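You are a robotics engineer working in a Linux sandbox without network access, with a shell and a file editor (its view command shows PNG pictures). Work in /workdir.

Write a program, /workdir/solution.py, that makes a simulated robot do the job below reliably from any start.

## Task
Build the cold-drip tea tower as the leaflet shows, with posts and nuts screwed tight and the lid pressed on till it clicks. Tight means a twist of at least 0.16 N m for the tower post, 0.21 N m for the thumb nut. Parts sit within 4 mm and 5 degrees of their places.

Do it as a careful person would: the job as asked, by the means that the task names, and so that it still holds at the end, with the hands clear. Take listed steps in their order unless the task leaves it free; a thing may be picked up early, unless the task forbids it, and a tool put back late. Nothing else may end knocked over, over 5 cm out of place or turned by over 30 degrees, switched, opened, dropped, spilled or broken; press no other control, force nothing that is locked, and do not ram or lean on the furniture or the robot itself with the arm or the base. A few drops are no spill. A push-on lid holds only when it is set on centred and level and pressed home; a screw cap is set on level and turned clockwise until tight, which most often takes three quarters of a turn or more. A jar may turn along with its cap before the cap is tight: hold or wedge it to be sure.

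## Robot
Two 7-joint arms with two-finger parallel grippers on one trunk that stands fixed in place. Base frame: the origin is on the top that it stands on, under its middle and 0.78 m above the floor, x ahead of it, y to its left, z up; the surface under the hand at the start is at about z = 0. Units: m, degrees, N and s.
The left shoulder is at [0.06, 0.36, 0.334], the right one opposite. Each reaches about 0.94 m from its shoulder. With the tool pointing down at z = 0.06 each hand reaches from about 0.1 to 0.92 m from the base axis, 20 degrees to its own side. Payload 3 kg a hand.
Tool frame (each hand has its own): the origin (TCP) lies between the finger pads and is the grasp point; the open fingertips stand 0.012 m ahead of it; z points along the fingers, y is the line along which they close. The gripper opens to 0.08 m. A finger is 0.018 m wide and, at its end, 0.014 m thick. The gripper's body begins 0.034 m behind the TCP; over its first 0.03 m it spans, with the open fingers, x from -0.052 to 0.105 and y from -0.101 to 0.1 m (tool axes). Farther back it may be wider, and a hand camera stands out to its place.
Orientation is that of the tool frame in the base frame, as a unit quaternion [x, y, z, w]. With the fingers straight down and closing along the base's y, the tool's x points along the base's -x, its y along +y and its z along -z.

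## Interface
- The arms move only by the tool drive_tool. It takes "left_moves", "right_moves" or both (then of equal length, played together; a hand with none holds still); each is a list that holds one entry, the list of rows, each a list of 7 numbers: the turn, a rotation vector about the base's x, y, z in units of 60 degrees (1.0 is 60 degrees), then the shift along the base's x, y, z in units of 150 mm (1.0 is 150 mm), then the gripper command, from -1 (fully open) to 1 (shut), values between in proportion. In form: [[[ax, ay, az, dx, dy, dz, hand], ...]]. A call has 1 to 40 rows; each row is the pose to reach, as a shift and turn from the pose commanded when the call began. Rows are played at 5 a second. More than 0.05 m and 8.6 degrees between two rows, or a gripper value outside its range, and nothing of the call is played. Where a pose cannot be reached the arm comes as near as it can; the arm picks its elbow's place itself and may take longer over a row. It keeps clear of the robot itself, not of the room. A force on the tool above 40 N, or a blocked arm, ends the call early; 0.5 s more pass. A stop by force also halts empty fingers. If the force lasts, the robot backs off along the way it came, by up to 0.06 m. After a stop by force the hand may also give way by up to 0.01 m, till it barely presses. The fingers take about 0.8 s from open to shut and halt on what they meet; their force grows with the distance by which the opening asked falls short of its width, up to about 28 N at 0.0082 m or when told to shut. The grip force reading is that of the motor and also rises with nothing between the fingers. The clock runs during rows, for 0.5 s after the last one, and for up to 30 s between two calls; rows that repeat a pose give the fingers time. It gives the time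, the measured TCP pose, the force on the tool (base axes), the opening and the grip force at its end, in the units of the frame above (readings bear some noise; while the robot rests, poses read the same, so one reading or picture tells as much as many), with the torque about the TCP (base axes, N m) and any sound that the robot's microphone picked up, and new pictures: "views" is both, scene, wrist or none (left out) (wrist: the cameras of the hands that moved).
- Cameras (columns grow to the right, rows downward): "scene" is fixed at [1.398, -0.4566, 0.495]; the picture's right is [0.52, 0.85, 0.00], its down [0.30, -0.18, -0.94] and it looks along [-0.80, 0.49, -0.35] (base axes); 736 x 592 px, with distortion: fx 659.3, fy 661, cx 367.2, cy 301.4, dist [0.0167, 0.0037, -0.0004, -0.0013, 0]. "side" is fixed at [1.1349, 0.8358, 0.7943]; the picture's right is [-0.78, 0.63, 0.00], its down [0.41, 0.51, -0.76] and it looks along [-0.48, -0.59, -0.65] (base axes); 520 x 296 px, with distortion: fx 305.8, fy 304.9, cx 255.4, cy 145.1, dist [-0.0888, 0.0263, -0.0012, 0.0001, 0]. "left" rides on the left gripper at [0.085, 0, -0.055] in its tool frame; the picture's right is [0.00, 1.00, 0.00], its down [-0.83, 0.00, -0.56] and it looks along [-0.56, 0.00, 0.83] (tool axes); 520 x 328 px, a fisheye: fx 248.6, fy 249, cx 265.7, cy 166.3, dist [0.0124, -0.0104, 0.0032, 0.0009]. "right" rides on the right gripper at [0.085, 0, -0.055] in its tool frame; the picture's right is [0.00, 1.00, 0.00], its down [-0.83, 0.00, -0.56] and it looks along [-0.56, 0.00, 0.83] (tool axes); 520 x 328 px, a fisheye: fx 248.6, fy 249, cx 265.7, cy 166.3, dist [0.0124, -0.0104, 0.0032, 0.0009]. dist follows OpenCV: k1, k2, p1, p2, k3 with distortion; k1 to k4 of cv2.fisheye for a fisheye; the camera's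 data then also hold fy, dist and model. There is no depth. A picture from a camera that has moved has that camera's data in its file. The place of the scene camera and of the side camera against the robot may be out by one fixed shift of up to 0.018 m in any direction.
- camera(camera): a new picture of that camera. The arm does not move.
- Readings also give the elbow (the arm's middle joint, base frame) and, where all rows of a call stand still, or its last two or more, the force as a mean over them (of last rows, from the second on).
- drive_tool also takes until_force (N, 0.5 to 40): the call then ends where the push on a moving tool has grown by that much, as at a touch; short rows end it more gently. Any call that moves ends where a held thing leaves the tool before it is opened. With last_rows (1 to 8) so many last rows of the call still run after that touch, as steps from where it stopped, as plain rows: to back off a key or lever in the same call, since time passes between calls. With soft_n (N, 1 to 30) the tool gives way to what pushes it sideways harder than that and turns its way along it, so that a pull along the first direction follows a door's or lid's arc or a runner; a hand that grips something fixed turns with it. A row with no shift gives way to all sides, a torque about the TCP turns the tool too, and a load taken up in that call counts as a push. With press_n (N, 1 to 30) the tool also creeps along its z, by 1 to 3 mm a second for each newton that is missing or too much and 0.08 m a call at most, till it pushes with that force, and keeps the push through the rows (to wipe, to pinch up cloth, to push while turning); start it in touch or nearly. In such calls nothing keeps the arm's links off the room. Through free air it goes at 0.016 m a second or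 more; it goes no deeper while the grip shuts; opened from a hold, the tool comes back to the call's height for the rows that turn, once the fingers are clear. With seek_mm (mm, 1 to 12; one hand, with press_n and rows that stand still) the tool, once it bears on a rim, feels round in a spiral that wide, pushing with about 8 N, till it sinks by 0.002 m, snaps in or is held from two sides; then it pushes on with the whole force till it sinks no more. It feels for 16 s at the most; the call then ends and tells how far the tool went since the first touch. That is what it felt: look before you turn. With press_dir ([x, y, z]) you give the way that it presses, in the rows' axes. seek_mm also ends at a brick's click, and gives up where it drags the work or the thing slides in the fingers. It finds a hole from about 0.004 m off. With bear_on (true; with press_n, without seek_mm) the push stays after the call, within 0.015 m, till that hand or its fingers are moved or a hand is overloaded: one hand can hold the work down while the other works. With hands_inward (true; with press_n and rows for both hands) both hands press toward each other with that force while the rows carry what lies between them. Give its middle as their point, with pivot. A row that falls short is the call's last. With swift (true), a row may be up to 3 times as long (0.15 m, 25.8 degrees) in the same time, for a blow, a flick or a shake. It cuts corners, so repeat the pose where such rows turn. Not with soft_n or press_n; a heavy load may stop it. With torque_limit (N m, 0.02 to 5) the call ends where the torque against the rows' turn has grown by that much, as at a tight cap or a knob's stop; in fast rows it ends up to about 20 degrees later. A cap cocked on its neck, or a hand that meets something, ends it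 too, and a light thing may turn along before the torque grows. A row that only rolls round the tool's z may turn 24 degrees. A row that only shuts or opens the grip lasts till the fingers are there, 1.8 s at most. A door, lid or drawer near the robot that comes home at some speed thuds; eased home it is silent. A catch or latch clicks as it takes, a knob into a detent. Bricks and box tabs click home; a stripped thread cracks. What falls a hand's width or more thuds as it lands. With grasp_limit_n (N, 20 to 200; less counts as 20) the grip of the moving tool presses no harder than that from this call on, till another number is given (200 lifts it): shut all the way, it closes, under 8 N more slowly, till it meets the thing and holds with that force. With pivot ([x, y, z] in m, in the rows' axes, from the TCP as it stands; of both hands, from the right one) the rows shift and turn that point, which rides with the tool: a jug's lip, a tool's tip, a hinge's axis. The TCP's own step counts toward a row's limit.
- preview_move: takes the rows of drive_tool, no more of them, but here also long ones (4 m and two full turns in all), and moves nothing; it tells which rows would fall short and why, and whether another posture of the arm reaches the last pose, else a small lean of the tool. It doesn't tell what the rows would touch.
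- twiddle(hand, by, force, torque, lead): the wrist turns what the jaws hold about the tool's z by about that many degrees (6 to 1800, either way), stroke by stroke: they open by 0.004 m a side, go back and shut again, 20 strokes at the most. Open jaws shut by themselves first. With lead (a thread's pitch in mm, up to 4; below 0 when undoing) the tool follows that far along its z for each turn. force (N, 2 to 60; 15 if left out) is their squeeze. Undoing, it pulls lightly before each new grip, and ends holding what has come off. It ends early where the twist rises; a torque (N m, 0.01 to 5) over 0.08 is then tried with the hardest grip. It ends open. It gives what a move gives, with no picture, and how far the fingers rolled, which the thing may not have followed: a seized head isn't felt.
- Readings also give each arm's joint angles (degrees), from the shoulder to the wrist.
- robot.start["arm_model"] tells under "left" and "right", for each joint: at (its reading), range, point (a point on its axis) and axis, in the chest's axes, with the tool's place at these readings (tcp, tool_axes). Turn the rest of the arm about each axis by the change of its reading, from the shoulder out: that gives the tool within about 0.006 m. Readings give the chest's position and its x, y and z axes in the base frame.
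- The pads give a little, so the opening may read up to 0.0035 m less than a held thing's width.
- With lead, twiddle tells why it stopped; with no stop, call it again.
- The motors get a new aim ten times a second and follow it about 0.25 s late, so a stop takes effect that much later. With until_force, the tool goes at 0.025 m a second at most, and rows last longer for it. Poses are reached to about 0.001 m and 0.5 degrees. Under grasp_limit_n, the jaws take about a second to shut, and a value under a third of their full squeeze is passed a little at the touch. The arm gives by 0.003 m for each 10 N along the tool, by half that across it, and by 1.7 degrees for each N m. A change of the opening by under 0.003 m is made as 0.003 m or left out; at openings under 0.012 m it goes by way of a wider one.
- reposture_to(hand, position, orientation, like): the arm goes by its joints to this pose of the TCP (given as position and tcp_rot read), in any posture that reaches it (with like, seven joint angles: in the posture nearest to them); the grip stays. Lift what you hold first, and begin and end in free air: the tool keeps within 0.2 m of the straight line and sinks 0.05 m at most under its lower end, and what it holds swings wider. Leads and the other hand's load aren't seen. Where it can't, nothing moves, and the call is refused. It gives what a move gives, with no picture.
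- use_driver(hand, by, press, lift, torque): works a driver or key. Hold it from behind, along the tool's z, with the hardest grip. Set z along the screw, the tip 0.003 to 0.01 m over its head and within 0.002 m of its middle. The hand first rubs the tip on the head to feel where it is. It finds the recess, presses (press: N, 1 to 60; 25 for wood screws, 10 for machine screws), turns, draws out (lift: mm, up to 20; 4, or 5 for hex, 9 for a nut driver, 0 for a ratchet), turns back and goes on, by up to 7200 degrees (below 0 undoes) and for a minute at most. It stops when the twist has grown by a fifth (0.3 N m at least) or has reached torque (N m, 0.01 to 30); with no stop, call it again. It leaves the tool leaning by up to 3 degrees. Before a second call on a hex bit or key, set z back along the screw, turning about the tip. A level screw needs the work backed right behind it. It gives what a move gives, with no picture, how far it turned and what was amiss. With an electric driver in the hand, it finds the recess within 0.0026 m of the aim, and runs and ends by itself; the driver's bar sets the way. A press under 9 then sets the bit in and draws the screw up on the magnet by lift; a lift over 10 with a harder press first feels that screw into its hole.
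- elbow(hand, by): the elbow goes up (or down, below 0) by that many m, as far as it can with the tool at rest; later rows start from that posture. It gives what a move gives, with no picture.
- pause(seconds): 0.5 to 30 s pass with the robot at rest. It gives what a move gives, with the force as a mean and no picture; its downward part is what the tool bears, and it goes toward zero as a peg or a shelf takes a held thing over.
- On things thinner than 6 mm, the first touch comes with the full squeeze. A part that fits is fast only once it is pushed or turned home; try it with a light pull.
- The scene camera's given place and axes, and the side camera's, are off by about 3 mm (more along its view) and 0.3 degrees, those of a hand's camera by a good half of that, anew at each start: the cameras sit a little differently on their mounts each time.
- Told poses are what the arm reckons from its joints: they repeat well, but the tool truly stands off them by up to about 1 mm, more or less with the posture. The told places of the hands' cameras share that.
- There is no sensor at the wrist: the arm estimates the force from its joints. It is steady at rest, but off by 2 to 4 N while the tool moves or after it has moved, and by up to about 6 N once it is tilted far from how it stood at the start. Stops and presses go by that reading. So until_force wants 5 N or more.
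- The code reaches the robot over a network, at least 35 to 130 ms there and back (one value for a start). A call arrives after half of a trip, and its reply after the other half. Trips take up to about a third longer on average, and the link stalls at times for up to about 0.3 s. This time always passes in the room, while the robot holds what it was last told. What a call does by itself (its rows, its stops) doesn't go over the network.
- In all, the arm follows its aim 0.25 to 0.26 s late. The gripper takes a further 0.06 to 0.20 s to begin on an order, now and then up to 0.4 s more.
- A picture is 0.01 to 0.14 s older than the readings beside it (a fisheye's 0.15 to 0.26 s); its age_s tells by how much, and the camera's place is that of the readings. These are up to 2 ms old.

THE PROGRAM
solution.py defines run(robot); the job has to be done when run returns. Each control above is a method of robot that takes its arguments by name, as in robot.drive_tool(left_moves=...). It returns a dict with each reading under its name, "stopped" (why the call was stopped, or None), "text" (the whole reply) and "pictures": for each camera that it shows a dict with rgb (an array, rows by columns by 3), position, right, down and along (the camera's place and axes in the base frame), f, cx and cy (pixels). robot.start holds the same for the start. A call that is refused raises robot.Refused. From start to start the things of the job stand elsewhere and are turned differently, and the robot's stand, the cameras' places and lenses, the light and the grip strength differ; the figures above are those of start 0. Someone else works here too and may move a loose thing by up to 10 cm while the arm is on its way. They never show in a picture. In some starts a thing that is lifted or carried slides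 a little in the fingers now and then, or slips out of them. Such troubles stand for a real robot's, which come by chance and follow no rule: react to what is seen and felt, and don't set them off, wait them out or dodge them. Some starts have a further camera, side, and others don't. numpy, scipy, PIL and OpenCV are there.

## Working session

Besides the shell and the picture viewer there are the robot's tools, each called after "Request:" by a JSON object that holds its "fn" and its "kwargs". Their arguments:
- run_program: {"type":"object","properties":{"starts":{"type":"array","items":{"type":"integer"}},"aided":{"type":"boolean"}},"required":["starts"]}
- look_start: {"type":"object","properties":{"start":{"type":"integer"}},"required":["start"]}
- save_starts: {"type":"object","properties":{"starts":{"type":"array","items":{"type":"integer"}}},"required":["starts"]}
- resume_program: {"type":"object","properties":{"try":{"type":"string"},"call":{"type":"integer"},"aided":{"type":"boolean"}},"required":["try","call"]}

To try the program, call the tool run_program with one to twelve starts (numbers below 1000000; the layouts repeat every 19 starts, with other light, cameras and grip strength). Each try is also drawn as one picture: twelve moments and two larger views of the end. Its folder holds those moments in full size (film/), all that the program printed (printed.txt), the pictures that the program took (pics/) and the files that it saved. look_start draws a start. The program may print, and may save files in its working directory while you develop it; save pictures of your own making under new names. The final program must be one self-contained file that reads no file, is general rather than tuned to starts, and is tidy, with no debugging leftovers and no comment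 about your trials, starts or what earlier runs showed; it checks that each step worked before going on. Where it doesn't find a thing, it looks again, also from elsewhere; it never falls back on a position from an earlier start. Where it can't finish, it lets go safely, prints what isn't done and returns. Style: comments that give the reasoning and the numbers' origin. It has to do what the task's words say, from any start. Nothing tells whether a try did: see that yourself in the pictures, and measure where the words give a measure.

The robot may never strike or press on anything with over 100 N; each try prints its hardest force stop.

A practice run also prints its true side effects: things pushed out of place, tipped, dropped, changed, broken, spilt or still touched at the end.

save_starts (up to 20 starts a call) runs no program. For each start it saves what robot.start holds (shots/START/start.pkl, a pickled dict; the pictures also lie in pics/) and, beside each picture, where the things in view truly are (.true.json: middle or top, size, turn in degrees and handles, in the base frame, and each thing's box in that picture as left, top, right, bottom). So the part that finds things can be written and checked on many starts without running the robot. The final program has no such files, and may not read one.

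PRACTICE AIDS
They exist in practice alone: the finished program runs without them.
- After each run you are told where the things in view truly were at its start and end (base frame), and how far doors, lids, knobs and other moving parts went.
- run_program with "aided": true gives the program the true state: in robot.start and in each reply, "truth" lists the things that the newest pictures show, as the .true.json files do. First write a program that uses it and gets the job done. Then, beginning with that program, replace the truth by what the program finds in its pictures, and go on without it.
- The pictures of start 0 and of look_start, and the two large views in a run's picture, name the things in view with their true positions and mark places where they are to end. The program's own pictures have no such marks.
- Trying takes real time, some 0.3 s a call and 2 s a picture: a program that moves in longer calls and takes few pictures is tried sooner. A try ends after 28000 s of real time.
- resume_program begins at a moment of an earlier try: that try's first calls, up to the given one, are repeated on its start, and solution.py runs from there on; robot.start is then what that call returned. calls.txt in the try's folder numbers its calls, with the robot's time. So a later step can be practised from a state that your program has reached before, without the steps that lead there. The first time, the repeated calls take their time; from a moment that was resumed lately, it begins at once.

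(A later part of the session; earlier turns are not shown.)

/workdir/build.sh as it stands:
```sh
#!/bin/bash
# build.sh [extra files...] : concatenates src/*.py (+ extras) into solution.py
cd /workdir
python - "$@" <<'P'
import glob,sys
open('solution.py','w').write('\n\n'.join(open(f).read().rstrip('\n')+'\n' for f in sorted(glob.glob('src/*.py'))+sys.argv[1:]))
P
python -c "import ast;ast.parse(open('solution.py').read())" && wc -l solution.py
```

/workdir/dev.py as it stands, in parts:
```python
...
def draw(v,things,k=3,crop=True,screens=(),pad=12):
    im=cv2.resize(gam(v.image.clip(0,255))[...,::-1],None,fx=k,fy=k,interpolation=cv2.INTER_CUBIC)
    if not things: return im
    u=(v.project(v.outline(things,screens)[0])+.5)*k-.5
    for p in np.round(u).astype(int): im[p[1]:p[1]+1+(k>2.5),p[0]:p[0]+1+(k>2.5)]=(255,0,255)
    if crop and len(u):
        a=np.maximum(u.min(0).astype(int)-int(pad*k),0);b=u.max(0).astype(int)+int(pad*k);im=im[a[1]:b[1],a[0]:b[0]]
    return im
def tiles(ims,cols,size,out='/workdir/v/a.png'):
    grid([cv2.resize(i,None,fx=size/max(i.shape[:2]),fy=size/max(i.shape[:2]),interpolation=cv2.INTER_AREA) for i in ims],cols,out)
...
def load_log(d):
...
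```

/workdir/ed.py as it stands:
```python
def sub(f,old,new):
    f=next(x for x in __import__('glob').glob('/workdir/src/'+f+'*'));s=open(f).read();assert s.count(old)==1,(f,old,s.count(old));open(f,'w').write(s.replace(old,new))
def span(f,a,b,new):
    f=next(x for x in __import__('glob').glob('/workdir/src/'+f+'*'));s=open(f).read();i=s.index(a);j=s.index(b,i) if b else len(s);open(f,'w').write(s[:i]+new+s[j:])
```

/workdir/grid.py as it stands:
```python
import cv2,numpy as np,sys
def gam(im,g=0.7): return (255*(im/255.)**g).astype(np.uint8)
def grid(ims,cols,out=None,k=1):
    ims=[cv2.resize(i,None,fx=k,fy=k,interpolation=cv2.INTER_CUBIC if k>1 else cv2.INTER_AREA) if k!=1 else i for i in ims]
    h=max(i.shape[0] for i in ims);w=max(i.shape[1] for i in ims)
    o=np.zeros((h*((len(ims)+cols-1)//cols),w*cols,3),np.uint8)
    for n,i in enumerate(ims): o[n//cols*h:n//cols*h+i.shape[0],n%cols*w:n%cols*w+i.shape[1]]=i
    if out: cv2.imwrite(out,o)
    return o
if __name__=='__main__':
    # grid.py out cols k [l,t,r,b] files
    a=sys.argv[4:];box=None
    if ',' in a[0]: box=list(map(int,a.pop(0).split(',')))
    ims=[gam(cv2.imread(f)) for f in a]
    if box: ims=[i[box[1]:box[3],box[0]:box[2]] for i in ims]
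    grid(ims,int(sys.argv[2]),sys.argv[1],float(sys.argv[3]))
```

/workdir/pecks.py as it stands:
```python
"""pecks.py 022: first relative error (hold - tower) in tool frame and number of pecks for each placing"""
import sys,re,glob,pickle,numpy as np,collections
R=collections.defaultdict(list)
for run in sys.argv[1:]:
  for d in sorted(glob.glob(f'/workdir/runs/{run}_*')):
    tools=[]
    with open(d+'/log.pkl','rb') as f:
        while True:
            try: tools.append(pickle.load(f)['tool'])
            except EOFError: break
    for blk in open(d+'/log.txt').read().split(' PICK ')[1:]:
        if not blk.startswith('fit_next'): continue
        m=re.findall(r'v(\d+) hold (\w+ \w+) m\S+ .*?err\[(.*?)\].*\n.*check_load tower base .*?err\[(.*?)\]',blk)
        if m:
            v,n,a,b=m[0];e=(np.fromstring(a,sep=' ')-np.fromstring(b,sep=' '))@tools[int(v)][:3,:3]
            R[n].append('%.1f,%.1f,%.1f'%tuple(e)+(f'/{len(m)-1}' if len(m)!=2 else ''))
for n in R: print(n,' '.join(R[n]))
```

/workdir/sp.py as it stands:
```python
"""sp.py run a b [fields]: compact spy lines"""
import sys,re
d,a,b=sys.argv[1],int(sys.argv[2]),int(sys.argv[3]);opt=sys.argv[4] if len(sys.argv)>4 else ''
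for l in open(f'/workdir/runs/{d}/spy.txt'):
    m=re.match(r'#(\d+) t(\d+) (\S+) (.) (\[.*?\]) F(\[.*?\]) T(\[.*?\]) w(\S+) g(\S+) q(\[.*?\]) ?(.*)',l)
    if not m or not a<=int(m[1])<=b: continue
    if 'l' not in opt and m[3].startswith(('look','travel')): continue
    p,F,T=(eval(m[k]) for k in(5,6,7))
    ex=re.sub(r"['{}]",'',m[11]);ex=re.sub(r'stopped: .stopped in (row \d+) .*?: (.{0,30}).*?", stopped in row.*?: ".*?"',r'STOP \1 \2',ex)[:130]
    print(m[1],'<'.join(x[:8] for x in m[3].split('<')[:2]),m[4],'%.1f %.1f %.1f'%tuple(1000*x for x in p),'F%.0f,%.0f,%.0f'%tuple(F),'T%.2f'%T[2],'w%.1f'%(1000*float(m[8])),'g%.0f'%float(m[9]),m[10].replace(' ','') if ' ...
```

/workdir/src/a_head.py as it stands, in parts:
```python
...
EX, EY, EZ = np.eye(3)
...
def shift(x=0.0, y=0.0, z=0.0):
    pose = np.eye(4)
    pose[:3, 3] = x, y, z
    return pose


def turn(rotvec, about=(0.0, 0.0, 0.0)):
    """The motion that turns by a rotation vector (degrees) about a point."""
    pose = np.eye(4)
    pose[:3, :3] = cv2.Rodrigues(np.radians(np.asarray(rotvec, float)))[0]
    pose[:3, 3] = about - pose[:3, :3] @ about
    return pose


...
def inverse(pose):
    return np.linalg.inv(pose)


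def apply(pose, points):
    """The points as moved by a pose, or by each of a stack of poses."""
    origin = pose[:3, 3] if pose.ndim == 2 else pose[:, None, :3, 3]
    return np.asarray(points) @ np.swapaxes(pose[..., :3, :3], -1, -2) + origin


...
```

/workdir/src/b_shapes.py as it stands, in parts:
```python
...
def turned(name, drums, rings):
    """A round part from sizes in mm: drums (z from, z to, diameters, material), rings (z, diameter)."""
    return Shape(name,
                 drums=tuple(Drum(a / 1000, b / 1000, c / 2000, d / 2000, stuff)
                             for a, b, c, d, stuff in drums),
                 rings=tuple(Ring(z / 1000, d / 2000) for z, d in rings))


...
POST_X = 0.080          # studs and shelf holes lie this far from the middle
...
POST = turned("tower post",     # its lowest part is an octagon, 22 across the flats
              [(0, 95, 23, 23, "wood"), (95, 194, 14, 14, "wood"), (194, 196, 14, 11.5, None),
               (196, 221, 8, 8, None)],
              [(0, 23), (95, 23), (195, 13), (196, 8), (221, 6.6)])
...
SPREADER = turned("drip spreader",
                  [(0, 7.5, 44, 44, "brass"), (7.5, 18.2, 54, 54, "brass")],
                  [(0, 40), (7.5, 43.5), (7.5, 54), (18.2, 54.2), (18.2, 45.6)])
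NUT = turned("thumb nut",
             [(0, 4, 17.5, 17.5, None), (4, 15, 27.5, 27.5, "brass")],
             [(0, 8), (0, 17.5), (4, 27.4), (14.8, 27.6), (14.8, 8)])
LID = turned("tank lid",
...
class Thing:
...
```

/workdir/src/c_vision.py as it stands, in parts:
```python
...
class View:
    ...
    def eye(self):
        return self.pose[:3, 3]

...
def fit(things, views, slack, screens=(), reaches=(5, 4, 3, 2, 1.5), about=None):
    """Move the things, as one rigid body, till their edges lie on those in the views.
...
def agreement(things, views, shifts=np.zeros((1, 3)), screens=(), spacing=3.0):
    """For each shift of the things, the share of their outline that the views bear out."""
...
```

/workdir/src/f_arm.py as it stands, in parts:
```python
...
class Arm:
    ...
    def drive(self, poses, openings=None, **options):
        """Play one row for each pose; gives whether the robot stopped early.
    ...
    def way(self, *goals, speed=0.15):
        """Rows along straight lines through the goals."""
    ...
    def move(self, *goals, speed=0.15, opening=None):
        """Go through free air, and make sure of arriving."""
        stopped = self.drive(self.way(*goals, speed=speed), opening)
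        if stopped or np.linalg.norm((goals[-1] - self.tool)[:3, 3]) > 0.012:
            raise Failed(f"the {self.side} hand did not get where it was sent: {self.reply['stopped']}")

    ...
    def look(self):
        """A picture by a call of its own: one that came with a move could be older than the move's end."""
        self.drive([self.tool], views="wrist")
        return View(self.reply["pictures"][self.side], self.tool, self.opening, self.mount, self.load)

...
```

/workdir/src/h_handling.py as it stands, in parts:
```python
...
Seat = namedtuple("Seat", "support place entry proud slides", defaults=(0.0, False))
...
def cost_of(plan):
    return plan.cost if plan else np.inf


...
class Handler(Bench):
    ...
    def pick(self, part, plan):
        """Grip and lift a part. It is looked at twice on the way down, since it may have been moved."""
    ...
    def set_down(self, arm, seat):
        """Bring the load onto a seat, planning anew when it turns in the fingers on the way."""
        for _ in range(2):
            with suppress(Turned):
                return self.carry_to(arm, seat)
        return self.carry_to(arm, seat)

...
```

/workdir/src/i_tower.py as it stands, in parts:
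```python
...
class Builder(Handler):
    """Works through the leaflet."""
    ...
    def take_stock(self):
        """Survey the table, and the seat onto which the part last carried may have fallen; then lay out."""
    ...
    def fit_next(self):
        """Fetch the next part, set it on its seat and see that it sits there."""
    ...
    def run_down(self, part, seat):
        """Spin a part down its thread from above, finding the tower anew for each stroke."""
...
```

View /workdir/v/a.png

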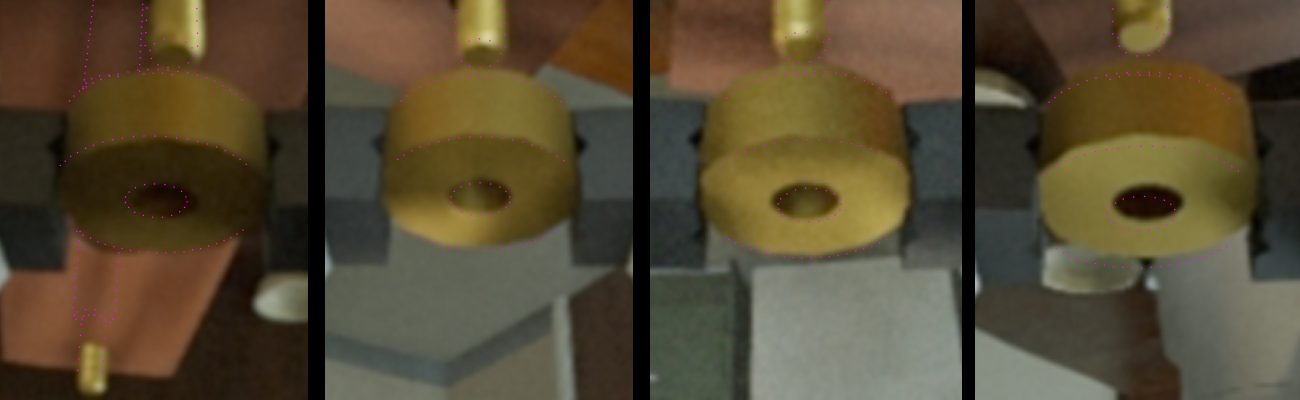

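```bash
cd /workdir && python - <<'E'
from ed import *
sub('b_','''(4, 15, 27.5, 27.5, "brass")],
             [(0, 8), (0, 17.5), (4, 27.4), (14.8, 27.6), (14.8, 8)])''','''(4, 15, 27.9, 27.9, "brass")],
             [(0, 8.3), (0, 17.5), (4, 27.8), (14.9, 27.9), (14.9, 8.3)])''')
E
cat > p1.py <<'E'
def probe(robot):
    b=Builder(robot);b.take_stock();b.fit_next();b.run_down(b.tower[-1],b.unfastened)
    seat=Seat(b.tower[0],shift(-POST_X,0,.227),.014,.0075)
    nut,plan=min(((t,b.plan(t,seat,True)) for t in b.loose if t.shape is NUT),key=lambda x:cost_of(x[1]))
    a=plan.arm;b.pick(nut,plan);b.set_down(a,seat);T0=a.tool
    def say(tag): print('T',SPY.n,tag,((a.tool-T0)[:3,3]*1e3).round(1),a.reply[a.side+'_force'],(a.reply['stopped'] or '')[:40],{k:v for k,v in a.reply.items() if 'seek' in k or 'felt' in k} or '')
    ang=np.sqrt(np.arange(1,45)*.0007*4*np.pi/.001);SP=np.stack([np.cos(ang),np.sin(ang),0*ang],1)*(ang[:,None]*.001/2/np.pi)
    for method in 'BCA':
        for k in range(4):
            off=apply(turn((20+95*k)*EZ),.0018*EX)
            a.move(shift(z=T0[2,3]+.012-a.tool[2,3])@a.tool,speed=.05);a.move(shift(*off)@shift(z=.0095)@T0,speed=.05)
            a.drive(a.way(shift(*off)@shift(z=-.003)@T0,speed=.012),until_force=6);say(method+' touch');t=a.tool
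            if a.tool[2,3]-T0[2,3]<.003: continue
            if method=='B':
                a.drive([shift(z=-.0015)@t]);z0=a.tool[2,3];zs=[]
                for j,(p,q) in enumerate(pairwise([np.zeros(3),*SP])):
                    a.drive([shift(*(q-p))@a.tool]);zs.append(round((a.tool[2,3]-z0)*1e3,1))
                    if a.tool[2,3]<z0-.0009: break
                print(*zs);say(f'  step {j}')
                a.drive(a.way(shift(z=-.008)@a.tool,speed=.012),until_force=6)
            if method=='C': a.drive([shift(*p)@shift(z=-.002)@t for p in SP[:40]],until_force=7);say('  spiral');a.drive(a.way(shift(z=-.008)@a.tool,speed=.012),until_force=6)
            if method=='A': a.drive([t]*2,press_n=8,seek_mm=4);print(a.reply['text'][:300] if k==0 else '')
            say('  end');a.look();print('   ',[(x['centre'],x['tilt']) for x in a.reply['truth'] if x['name'] in('tower post','thumb nut') and np.linalg.norm((x['centre']-a.tool[:3,3])[:2])<.02])
            if a.tool[2,3]-T0[2,3]<.003: T0=shift(*(a.tool-T0)[:2,3])@T0
E
./build.sh devhook.py p1.py
```

```text
2090 solution.py
```

Request:
{"fn": "run_program", "kwargs": {"starts": [11], "aided": true}}

```text
start 11: the program ran to its end; ended at 596 s after 386 calls; force stops 0; side effects: tower nut1 is still touched; picture: runs/025_start11/film.png
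truly, at the start (base frame, m): tower base middle [0.528, 0.136, 0.017], turned 84.0 degrees; pale shelf middle [0.629, 0.423, 0.017], turned -106.0 degrees; dark shelf middle [0.494, 0.489, 0.014], turned -79.0 degrees; tea carafe middle [0.597, -0.104, 0.031], turned 109.0 degrees; steel funnel middle [0.553, -0.224, 0.014], turned 107.0 degrees; leaf chamber middle [0.445, -0.187, 0.048], turned 92.0 degrees; filter stone middle [0.625, -0.367, 0.019], turned 147.0 degrees; drip spreader middle [0.661, -0.244, 0.009], turned 127.0 degrees; water tank middle [0.393, 0.006, 0.052], turned -173.0 degrees; tower post middle [0.448, -0.312, 0.115], turned 92.0 degrees; thumb nut middle [0.527, -0.134, 0.008], turned -79.0 degrees; tower post middle [0.447, -0.257, 0.115], turned 92.0 degrees; thumb nut middle [0.658, 0.217, 0.008], turned 131.0 degrees; tank lid middle [0.654, 0.001, 0.016], turned 45.0 degrees; shelf rest middle [0.55, 0.37, 0.006], turned 90.0 degrees; linen napkin middle [0.594, -0.552, 0.016], its own corners [[0.579, -0.573, 0.001], [0.607, -0.482, 0.001], [0.553, -0.459, 0.024], [0.545, -0.682, 0.002]], 30% lying open
truly, at the end (base frame, m): tower base middle [0.511, 0.105, 0.017], turned 91.0 degrees; pale shelf middle [0.629, 0.423, 0.017], turned -106.0 degrees; dark shelf middle [0.494, 0.489, 0.014], turned -79.0 degrees; tea carafe middle [0.597, -0.104, 0.031], turned 109.0 degrees; steel funnel middle [0.553, -0.224, 0.014], turned 107.0 degrees; leaf chamber middle [0.445, -0.187, 0.048], turned 92.0 degrees; filter stone middle [0.625, -0.367, 0.019], turned 147.0 degrees; drip spreader middle [0.661, -0.244, 0.009], turned 127.0 degrees; water tank middle [0.393, 0.006, 0.052], turned -173.0 degrees; tower post middle [0.448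, -0.312, 0.115], turned 92.0 degrees; thumb nut middle [0.527, -0.134, 0.008], turned -79.0 degrees; tower post middle [0.513, 0.025, 0.131], turned -60.0 degrees; thumb nut middle [0.517, 0.061, 0.239], turned -69.0 degrees; tank lid middle [0.654, 0.001, 0.016], turned 45.0 degrees; teapot lid middle [0.247, 0.181, 0.116], turned 150.0 degrees; dark teapot middle [0.25, 0.18, 0.053], turned 150.0 degrees
real 609 s 9.1] [-0.4, -2.3, 0.6] stopped in row 2 (right hand): it sank a 
    [([0.516, 0.061, 0.193], 9)]
T 383 A touch [-1.6 -1.  -3.8] [-0.2, -0.8, -0.7]  
T 386 A touch [ 0.7 -1.4 -3.4] [0.3, -0.6, 0.8]
```

```bash
cd /workdir && grep -v '^  #' runs/025_start11/log.txt | cut -c1-200; python pecks.py 025
```

```text
#50 survey base 67; leafl 44 T60; teapo 0; sprea 90; shelf 90 T7; caraf 80; lid 80; funne 80; block 79; shelf 79 T4; tank 78; bowl 77; nut 76; nut 75; stone 74; bowl 73; bowl 66; post 51; chamb 44; po
#50 PICK relay thumb nut [0.657 0.217 0.008] left pitch0 h15 cost3.6
#69 PICK fit_next tower post [ 0.446 -0.257  0.114] right pitch0 h193 cost3.4
#147 PICK probe thumb nut [ 0.68  -0.1    0.007] right pitch0 h15 cost2.2
T 168 B touch [2.  0.8 6.5] [-1.2, -0.5, -0.5] stopped in row 4 (right hand): the force 
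0.0 0.0 0.0 0.2 0.2 0.1 0.1 0.1 0.2 0.2 0.2 0.2 0.2 -0.2 -0.2 0.2 0.2 0.2 0.2 0.2 0.1 0.1 0.1 0.1 0.2 0.2 0.2 0.3 0.3 0.3 0.0 0.0 0.0 -0.1 -0.1 0.1 0.1 0.0 0.0 0.2 0.2 0.2 0.1 0.1
T 213   step 43 [5.  1.7 6.6] [-0.3, -1.1, 2.5]  
T 214   end [4.8 1.8 6.7] [-0.4, -0.5, 0.8] stopped in row 3 (right hand): the force 
    [([0.516, 0.041, 0.131], 0), ([0.522, 0.052, 0.248], 1)]
T 218 B touch [-0.7  2.6  6.6] [-0.7, -1.2, 1.0] stopped in row 4 (right hand): the force 
0.0 0.0 0.0 -0.1 0.1 0.1 0.1 0.1 0.1 0.0 0.0 0.0 0.0 0.0 0.1 0.2 0.2 0.0 0.0 -0.1 -0.1 -0.1 -0.1 -0.1 -2.3
T 244   step 24 [-2.3  4.2  4.3] [0.0, -1.4, -2.5]  
T 245   end [-2.   4.3  3.6] [-0.8, -2.3, -0.6] stopped in row 4 (right hand): the force 
    [([0.516, 0.041, 0.131], 0), ([0.516, 0.053, 0.246], 1)]
T 249 B touch [-1.1 -0.5  6.6] [-0.5, -2.0, 0.9] stopped in row 4 (right hand): the force 
0.0 0.0 0.0 0.0 0.0 0.0 0.0 0.0 -0.1 -0.1 0.1 0.1 0.0 0.0 -0.1 -0.1 -0.1 -0.1 0.0 0.0 0.0 0.0 0.0 0.0 -0.1 -0.1 0.0 0.0 0.0 0.0 0.0 0.0 0.1 -0.1 0.1 0.1 0.3 0.3 0.0 0.0 0.0 -0.1 0.1 0.1
T 294   step 43 [1.5 0.5 6.7] [1.1, -2.5, 3.5]  
T 295   end [1.4 0.8 6.7] [0.7, -2.4, 1.1] stopped in row 3 (right hand): the force 
    [([0.516, 0.041, 0.131], 0), ([0.519, 0.05, 0.249], 1)]
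T 299 B touch [ 1.5 -1.   6.5] [-1.5, -0.6, 0.0] stopped in row 4 (right hand): the force 
0.0 0.0 0.0 0.2 0.2 0.1 0.1 0.1 0.2 0.2 0.1 0.1 0.1 0.1 -0.1 0.1 0.1 0.1 0.1 0.1 0.1 0.1 0.1 0.1 0.2 0.2 0.0 -0.1 -0.1 -0.1 0.0 0.0 0.2 0.2 0.1 0.1 0.2 0.2 -0.1 0.0 0.0 0.0 0.0 0.1
T 344   step 43 [4.2 0.2 6.6] [0.7, -3.0, 1.8]  
T 345   end [4.3 0.2 6.6] [-0.2, -3.0, 0.5] stopped in row 3 (right hand): the force 
    [([0.516, 0.041, 0.131], 0), ([0.521, 0.05, 0.249], 1)]
T 349 C touch [1.6 0.5 6.9] [-1.0, -1.4, 0.1] stopped in row 4 (right hand): the force 
T 350   spiral [4.2 0.1 6.7] [-2.0, -2.6, 2.5]  
T 351   end [4.3 0.2 6.7] [-0.3, -1.4, -0.1] stopped in row 4 (right hand): the force 
    [([0.516, 0.041, 0.131], 0), ([0.522, 0.049, 0.249], 1)]
T 355 C touch [-0.5  1.8  6.6] [-1.0, -0.6, 0.5] stopped in row 5 (right hand): the force 
T 356   spiral [2.1 1.9 4.4] [0.6, -0.9, -1.3]  
T 357   end [2.3 2.1 3.6] [0.6, -0.9, 0.5] stopped in row 3 (right hand): the force 
    [([0.515, 0.038, 0.131], 0), ([0.52, 0.051, 0.246], 1)]
T 361 C touch [-1.1 -0.4  6.6] [-1.2, -1.1, 0.0] stopped in row 4 (right hand): the force 
T 362   spiral [ 1.4 -1.5  4.4] [-0.5, 0.1, -1.1]  
T 363   end [ 1.4 -1.3  3.6] [-0.5, -0.4, -0.7] stopped in row 3 (right hand): the force 
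    [([0.514, 0.035, 0.131], 0), ([0.519, 0.048, 0.246], 1)]
T 367 C touch [ 1.5 -0.8  3.4] [-0.1, -0.2, 0.0] stopped in row 6 (right hand): the force 
T 368   spiral [ 3.1 -0.8  3.5] [-1.7, -2.8, 1.4] stopped in row 21 (right hand): the forc 
T 369   end [ 3.1 -0.8  3.5] [-1.6, -1.9, 0.1] stopped in row 3 (right hand): the force 
    [([0.514, 0.035, 0.131], 0), ([0.521, 0.048, 0.246], 1)]
T 373 A touch [1.6 1.4 3.5] [-0.6, -1.3, 0.4] stopped in row 6 (right hand): the force 
clock: 568.1
left_position: [0.3612, 0.6298, 0.4198]
left_tcp_rot: [0.0, 1.0, -0.001, 0.001]
left_force: [-0.6, 0.7, 0.7]
left_mean force: [-0.54, 0.62, 0.75]
left_torque: [0.02, -0.06, -0.08]
left_grip_width: 0.0374
left_grip_force: 0.1
left_joint angles: [-39.8, -28.0, -1.8, 133.8, -0.7, 74.3, -41
T 374   end [0.9 1.9 3.4] [-0.5, -1.6, 6.0]  
    [([0.518, 0.051, 0.245], 1)]
T 378 A touch [-0.4  2.7  3.5] [-1.3, -0.9, 0.7] stopped in row 6 (right hand): the force 

T 379   end [ -1.2  13.1 -49.1] [-0.4, -2.3, 0.6] stopped in row 2 (right hand): it sank a 
    [([0.516, 0.061, 0.193], 9)]
T 383 A touch [-1.6 -1.  -3.8] [-0.2, -0.8, -0.7]  
T 386 A touch [ 0.7 -1.4 -3.4] [0.3, -0.6, 0.8]  
tower post 2.0,0.3,-3.1
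```

```bash
cd /workdir && awk '/#69 PICK/,/T 168/' runs/025_start11/log.txt | cut -c1-130; python sp.py 025_start11 84 146 | cut -c1-100 | grep -v "set_fing<run_down\|reach_fo"; python sp.py 025_start11 158 168 | cut -c1-100
```

```text
#69 PICK fit_next tower post [ 0.446 -0.257  0.114] right pitch0 h193 cost3.4
  #74 v28 pick tower post m0.55/0.17 d[ 0.3  0.2 -0. ] T0.0 err[-0.9 -0.2 -0.5] trueT0 
  #76 v29 pick tower post m0.60/0.15 d[ 0.3 -0.   0. ] T0.0 err[-0.6 -0.3 -0.5] trueT0 
  #81 v30 hold tower post m0.68 slip[ 1.2 -0.6 -0.8] piv[-0.1 -0.3 -0. ] err[-1.4  0.2  1. ] trueT0 
  #84 v31 hold tower post m0.64 slip[ 0.9  0.9 -1.1] piv[ 0.  -0.5  0. ] err[ 0.8 -1.2  1.6] trueT0 
  #86 v32 hold tower post m0.58 slip[ 0.2  0.1 -0.8] piv[-0.  -0.1 -0. ] err[ 0.8 -1.3  3. ] trueT1 
  #86 v32 check_load tower base m0.84/0.47 d[ 0.8  0.4 -0.1] T0.0 err[-0.6  0.1 -0.1] trueT0 
  #89 v33 hold tower post m0.56 slip[ 0.2  0.3 -0.3] piv[ 0.1 -0.5  0. ] err[ 1.2 -1.   2.5] trueT0 
  #89 v33 check_load tower base m0.85/0.48 d[-1.   0.1 -0.2] T0.0 err[-1.6  0.1 -0.2] trueT0 
  #93 v34 inspect tower base m0.87/0.54 d[ 0.3 -0.8 -0.2] T0.0 err[-1.3 -0.6 -0.2] trueT0 
  #93 v34 inspect tower post m0.57/0.16 d[ 0.6  0.6 -1.2] T0.3 err[ 0.2 -0.  -0.4] trueT0 
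  #98 v35 run_down tower base m0.76/0.29 d[-0.3 -0.1 -0.3] T0.1 err[-1.6 -0.7 -0.3] trueT0 
  #104 v36 run_down tower base m0.78/0.32 d[ 1.8 -1.4 -0.4] T0.1 err[-0.8 -0.1 -0.4] trueT0 
  #110 v37 run_down tower base m0.77/0.26 d[ 2.  -2.3 -0.3] T0.1 err[-0.8 -0.3 -0.3] trueT0 
  #116 v38 run_down tower base m0.78/0.37 d[ 0.5 -0.8 -0.4] T0.1 err[-1.3 -0.2 -0.4] trueT0 
  #122 v39 run_down tower base m0.75/0.33 d[-0.5 -0.5 -0.3] T0.0 err[-0.8 -0.7 -0.3] trueT0 
  #128 v40 run_down tower base m0.75/0.29 d[ 1.5 -1.2 -0.3] T0.1 err[-1.3  0.2 -0.3] trueT0 
  #134 v41 run_down tower base m0.78/0.35 d[ 0.3 -0.6 -0.2] T0.1 err[-1.  -0.4 -0.2] trueT0 
  #140 v42 run_down tower base m0.78/0.34 d[ 1.1 -1.  -0.1] T0.1 err[-0.9 -0.5 -0.1] trueT0 
  #147 v43 inspect tower base m0.75/0.34 d[-0.1 -0.   0.1] T0.0 err[-1.  -0.5  0.1] trueT0 
  #147 v43 inspect tower post m0.60/0.14 d[0.5 0.2 1.5] T0.3 err[-0.1  0.   1.1] trueT0 
#147 PICK probe thumb nut [ 0.68  -0.1    0.007] right pitch0 h15 cost2.2
  #151 v44 pick thumb nut m0.78/0.12 d[ 0.1 -0.3 -0.1] T0.0 err[-0.9 -0.3 -0.6] trueT0 
  #153 v45 pick thumb nut m0.83/0.09 d[ 0.   0.1 -0.1] T0.0 err[-0.9 -0.2 -0.7] trueT0 
  #158 v46 hold thumb nut m0.78 slip[ 0.5  0.6 -0.4] piv[0.  0.5 0. ] err[-0.7 -0.5  0.6] trueT0 
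  #160 v47 hold thumb nut m0.44 slip[-0.5 -0.2  0.2] piv[ 0.  -0.4 -0. ] err[-0.8  0.2 -0.1] trueT1 
  #162 v48 hold thumb nut m0.44 slip[ 0.   0.3 -0. ] piv[ 0.  -0.2  0. ] err[-0.6  0.1 -0.4] trueT1 
  #162 v48 check_load tower base m0.77/0.35 d[-0.  -0.1 -0.2] T0.0 err[-1.  -0.6 -0.2] trueT0 
  #165 v49 hold thumb nut m0.43 slip[-0.1 -0.  -0. ] piv[ 0.  -0.2 -0. ] err[-1.3 -0.4  0.3] trueT0 
  #165 v49 check_load tower base m0.76/0.35 d[-0.  -0.2  0.1] T0.0 err[-1.1 -0.8  0.1] trueT0 
T 168 B touch [2.  0.8 6.5] [-1.2, -0.5, -0.5] stopped in row 4 (right hand): the force 
85 move<carry_to r 517.8 57.6 237.7 F0,-1,-2 T-0.04 w13.3 g33  
87 move<carry_to r 518.1 57.6 227.5 F-1,-0,-1 T-0.17 w13.3 g34  
88 carry_to<set_down r 519.6 56.5 218.2 F-1,-4,-2 T-0.02 w13.3 g33  STOP row 6 the force on the tool
90 move<fit_next r 519.2 56.8 217.6 F-1,-5,-0 T-0.14 w13.3 g33  
91 set_fing<let_go r 519.2 56.7 217.5 F-1,-1,-0 T-0.15 w25.2 g0  
92 move<let_go r 518.4 58.2 277.5 F-1,-1,-1 T-0.10 w25.2 g0  
95 take_pos<travel r 518.9 56.3 298.3 F0,-0,-1 T-0.10 w44.2 g0  
99 move<run_down r 518.2 55.5 218.2 F-0,-0,0 T-0.05 w44.2 g0  
100 set_fing<grip r 518.2 55.6 218.2 F-0,-0,0 T-0.04 w13.4 g21  
101 run_down<probe r 519.8 54.3 217.4 F1,-5,-0 T-0.08 w13.3 g21  
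103 run_down<probe r 518.5 55.5 218.0 F-1,-1,-0 T-0.04 w44.4 g0  
105 move<run_down r 518.3 54.4 216.9 F-1,-1,-1 T-0.03 w44.4 g0  
106 set_fing<grip r 518.1 54.6 216.9 F-1,-1,-1 T0.01 w13.4 g21  
107 run_down<probe r 518.8 52.7 216.0 F-0,-4,-0 T-0.03 w13.4 g21  
109 run_down<probe r 518.1 54.2 217.1 F-1,-0,-1 T0.00 w43.5 g0  
111 move<run_down r 518.0 52.6 215.8 F-1,0,-1 T-0.12 w43.5 g0  
112 set_fing<grip r 517.9 52.6 216.0 F-1,3,-1 T-0.15 w13.4 g21  
113 run_down<probe r 518.3 52.1 215.1 F-0,0,-1 T0.09 w13.4 g21  
115 run_down<probe r 517.7 52.5 215.9 F0,-1,0 T-0.11 w44.4 g0  
117 move<run_down r 518.3 51.6 216.1 F1,-0,-0 T-0.05 w44.4 g0  
118 set_fing<grip r 518.1 52.1 216.0 F0,-1,-0 T-0.02 w13.3 g20  
119 run_down<probe r 518.0 51.4 214.9 F0,0,0 T-0.04 w13.3 g21  
121 run_down<probe r 517.5 51.1 215.2 F0,-1,-1 T0.12 w44.2 g0  
123 move<run_down r 517.0 51.3 215.6 F1,-0,-1 T-0.02 w44.2 g0  
124 set_fing<grip r 516.9 51.5 215.6 F1,-0,-1 T-0.02 w13.4 g21  
125 run_down<probe r 518.5 49.9 214.7 F2,-3,1 T-0.04 w13.3 g21  
127 run_down<probe r 516.8 51.9 214.8 F0,-0,-1 T-0.09 w44.4 g0  
129 move<run_down r 517.4 49.9 214.1 F-0,0,0 T-0.07 w44.4 g0  
130 set_fing<grip r 517.2 50.2 214.1 F-0,0,0 T-0.07 w13.4 g21  
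131 run_down<probe r 517.4 50.5 214.0 F0,1,2 T-0.07 w13.3 g18  
133 run_down<probe r 517.3 49.7 214.1 F0,-1,-0 T0.00 w44.4 g0  
135 move<run_down r 517.0 49.4 213.0 F0,-1,-1 T-0.10 w44.4 g0  
136 set_fing<grip r 516.8 49.8 213.0 F1,-0,-1 T-0.05 w13.4 g21  
137 run_down<probe r 517.3 49.7 212.2 F2,0,2 T-0.18 w13.4 g21  
139 run_down<probe r 516.9 49.4 213.3 F-1,-0,-2 T-0.05 w44.4 g0  
141 move<run_down r 516.5 49.2 212.8 F-0,-2,-0 T-0.15 w44.4 g0  
142 set_fing<grip r 516.5 49.2 212.7 F-0,-2,-0 T-0.30 w13.4 g21  
143 run_down<probe r 516.6 49.5 212.8 F0,0,-0 T0.09 w13.4 g20  stopped: stopped in row 3 (right hand
145 set_fing<let_go r 516.6 49.5 212.8 F-1,-0,-1 T-0.03 w56.4 g0  
146 move<let_go r 516.2 49.1 273.3 F-0,-2,-0 T-0.08 w56.4 g0  
159 take_pos<travel r 515.8 49.7 327.9 F-0,-0,-1 T-0.17 w25.5 g33  
161 move<carry_to r 516.9 49.8 269.0 F-0,-2,0 T-0.05 w25.5 g34  
163 move<carry_to r 517.1 49.8 259.4 F-1,-1,0 T0.05 w25.5 g33  
164 carry_to<set_down r 516.5 49.2 250.0 F-0,0,1 T-0.18 w25.5 g33  STOP row 6 the force on the tool 
166 move<probe r 516.2 49.6 262.7 F0,-1,-0 T-0.15 w25.5 g33  
167 move<probe r 518.2 50.0 258.6 F-1,-1,-1 T0.00 w25.3 g33  
168 probe<run r 518.5 50.1 256.5 F-1,-0,-0 T-0.11 w25.3 g33  STOP row 4 the force on the tool change
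```

```bash
cd /workdir; cat > t5.py <<'E'
from dev import *
import dev,sys
seqs={}
for d in ('022_start4','022_start8','022_start12','022_start14','015_start11','015_start15','015_start0'):
    for v in load_log(d):
        if v.load and 'fit_next' in v.tag and v.load.shape in (POST,NUT,SPREADER):
            S=seqs.setdefault(v.load.name,[])
            if 'pick' in v.tag: S.append([])
            if len(S[-1])<4: S[-1].append(v)
def test(shape):
    out=[]
    for S in seqs[shape.name]:
        h0=hold=inverse(S[0].tool)@S[0].load.pose;ms=[]
        for v in S:
            t=Thing(shape,v.tool@hold);modes=np.kron(np.eye(2),v.tool[:3,:3])*(0.002,0.001,0.002,0.3,2,0.3)
            fit([t],[v],modes,(),(4,3,2,1.5),v.tool[:3,3]);hold=inverse(v.tool)@t.pose;ms.append(agreement([t],[v])[0])
        out.append([*(hold-h0)[:3,3]*1e3,np.mean(ms)])
    out=np.array(out);return f"{np.median(out,0).round(2)} mad {np.median(abs(out-np.median(out,0)),0).round(2)[:3]}"
print('nut',test(NUT));print('spr',test(SPREADER))
for a,b,z in((23,14,95),(23.6,14,95),(24,14,95),(23.6,14.3,95),(23.6,14.6,95),(23.6,14.3,94)):
    print(a,b,z,test(turned("tower post",[(0,z,a,a,"wood"),(z,194,b,b,"wood"),(194,196,14,11.5,None),(196,221,8,8,None)],[(0,a),(z,a),(195,13),(196,8),(221,6.6)])))
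ims=[]
for S in seqs['tower post'][:8:2]:
    v=S[2];ims.append(draw(v,[Thing(POST,v.tool@inverse(S[0].tool)@S[0].load.pose)],k=4,pad=16))
tiles(ims,4,800)
E
python t5.py
```

```text
nut [0.34 0.18 0.09 0.65] mad [0.51 0.32 0.39]
spr [ 0.35  0.13 -0.27  0.67] mad [0.33 0.22 0.31]
23 14 95 [-0.73 -0.07 -0.8   0.67] mad [1.05 0.65 0.47]
23.6 14 95 [-1.34 -0.09 -0.09  0.67] mad [1.09 0.72 0.96]
24 14 95 [-1.76 -0.08  0.19  0.67] mad [0.93 0.8  0.97]
23.6 14.3 95 [-1.45 -0.11  0.59  0.67] mad [1.06 0.71 0.97]
23.6 14.6 95 [-1.48 -0.12  1.42  0.66] mad [1.2  0.7  0.95]
23.6 14.3 94 [-1.57 -0.11  0.63  0.67] mad [0.97 0.71 0.68]
```

View /workdir/v/a.png

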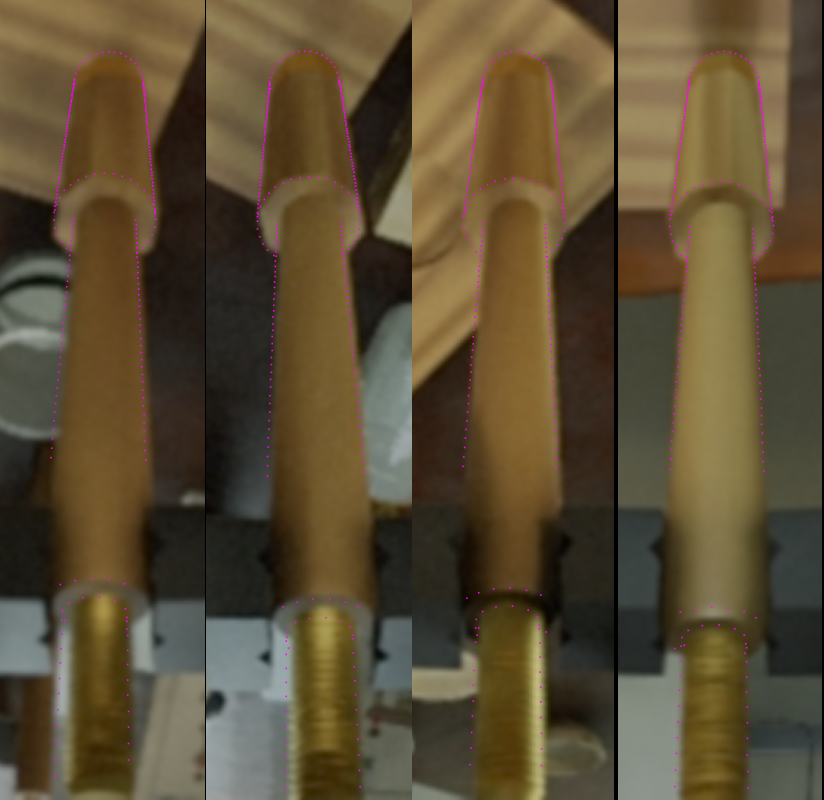

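```bash
cd /workdir && awk '/#394 PICK/,/#449 PICK/' runs/022_start12/log.txt | cut -c1-130 | tail -13; cat > t5.py <<'E'
from dev import *
V=load_log('022_start4');ims=[draw(v,v.tower,k=2,crop=False) for v in (V[284],V[286],V[287])]
V=[v for v in load_log('022_start12') if 'inspect' in v.tag and len(v.tower)==6];ims+=[draw(v,v.tower,k=2,crop=False) for v in V[:3]]
tiles(ims,3,560)
E
python t5.py
```

```text
  #410 v115 hold leaf chamber m0.60 slip[ 0.   0.3 -0.1] piv[ 0.  -0.4  0. ] err[-1.2 -0.5  0.1] trueT0 
  #410 v115 check_load tower base m0.65/0.24 d[ 0.   0.4 -0.1] T0.0 err[-0.3 -1.3 -0.1] trueT0 
  #413 v116 hold leaf chamber m0.53 slip[ 0.2 -0.4  0.1] piv[0.  0.3 0. ] err[-0.5 -0.3  0.8] trueT1 
  #413 v116 check_load tower base m0.69/0.32 d[0.2 0.3 0. ] T0.0 err[-0.1 -1.   0. ] trueT0 
  #416 v117 inspect tower base m0.67/0.40 d[-0.  -0.3 -0.4] T0.0 err[-0.1 -1.4 -0.4] trueT0 
  #416 v117 inspect leaf chamber m0.57/0.21 d[-3.5 -0.7  2.2] T2.9 err[-1.8 -0.9  1.8] trueT0 
  #417 v118 inspect tower base m0.68/0.40 d[ 0.   0.  -0.4] T0.0 err[-0.1 -1.4 -0.4] trueT0 
  #417 v118 inspect leaf chamber m0.59/0.24 d[-4.3 -0.9  2.5] T3.6 err[-2.2 -0.9  2. ] trueT0 
Setback: the leaf chamber is not seen in its place.
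#447 survey base 68; leafl 57 T60; teapo 0; block 94; sprea 88; nut 79; shelf 78; stone 72; bowl 70; nut 66; bowl 60; bowl 55; lid
  #449 v132 inspect tower base m0.70/0.45 d[ 0.   0.1 -0.2] T0.0 err[-0.4 -1.5 -0.2] trueT0 
  #449 v132 inspect leaf chamber m0.69/0.27 d[ 0.2 -0.6  0. ] T0.4 err[ 0.  -1.  -0.2] trueT0 
#449 PICK fit_next filter stone [ 0.453 -0.433  0.019] right pitch0 h42 cost2.3
```

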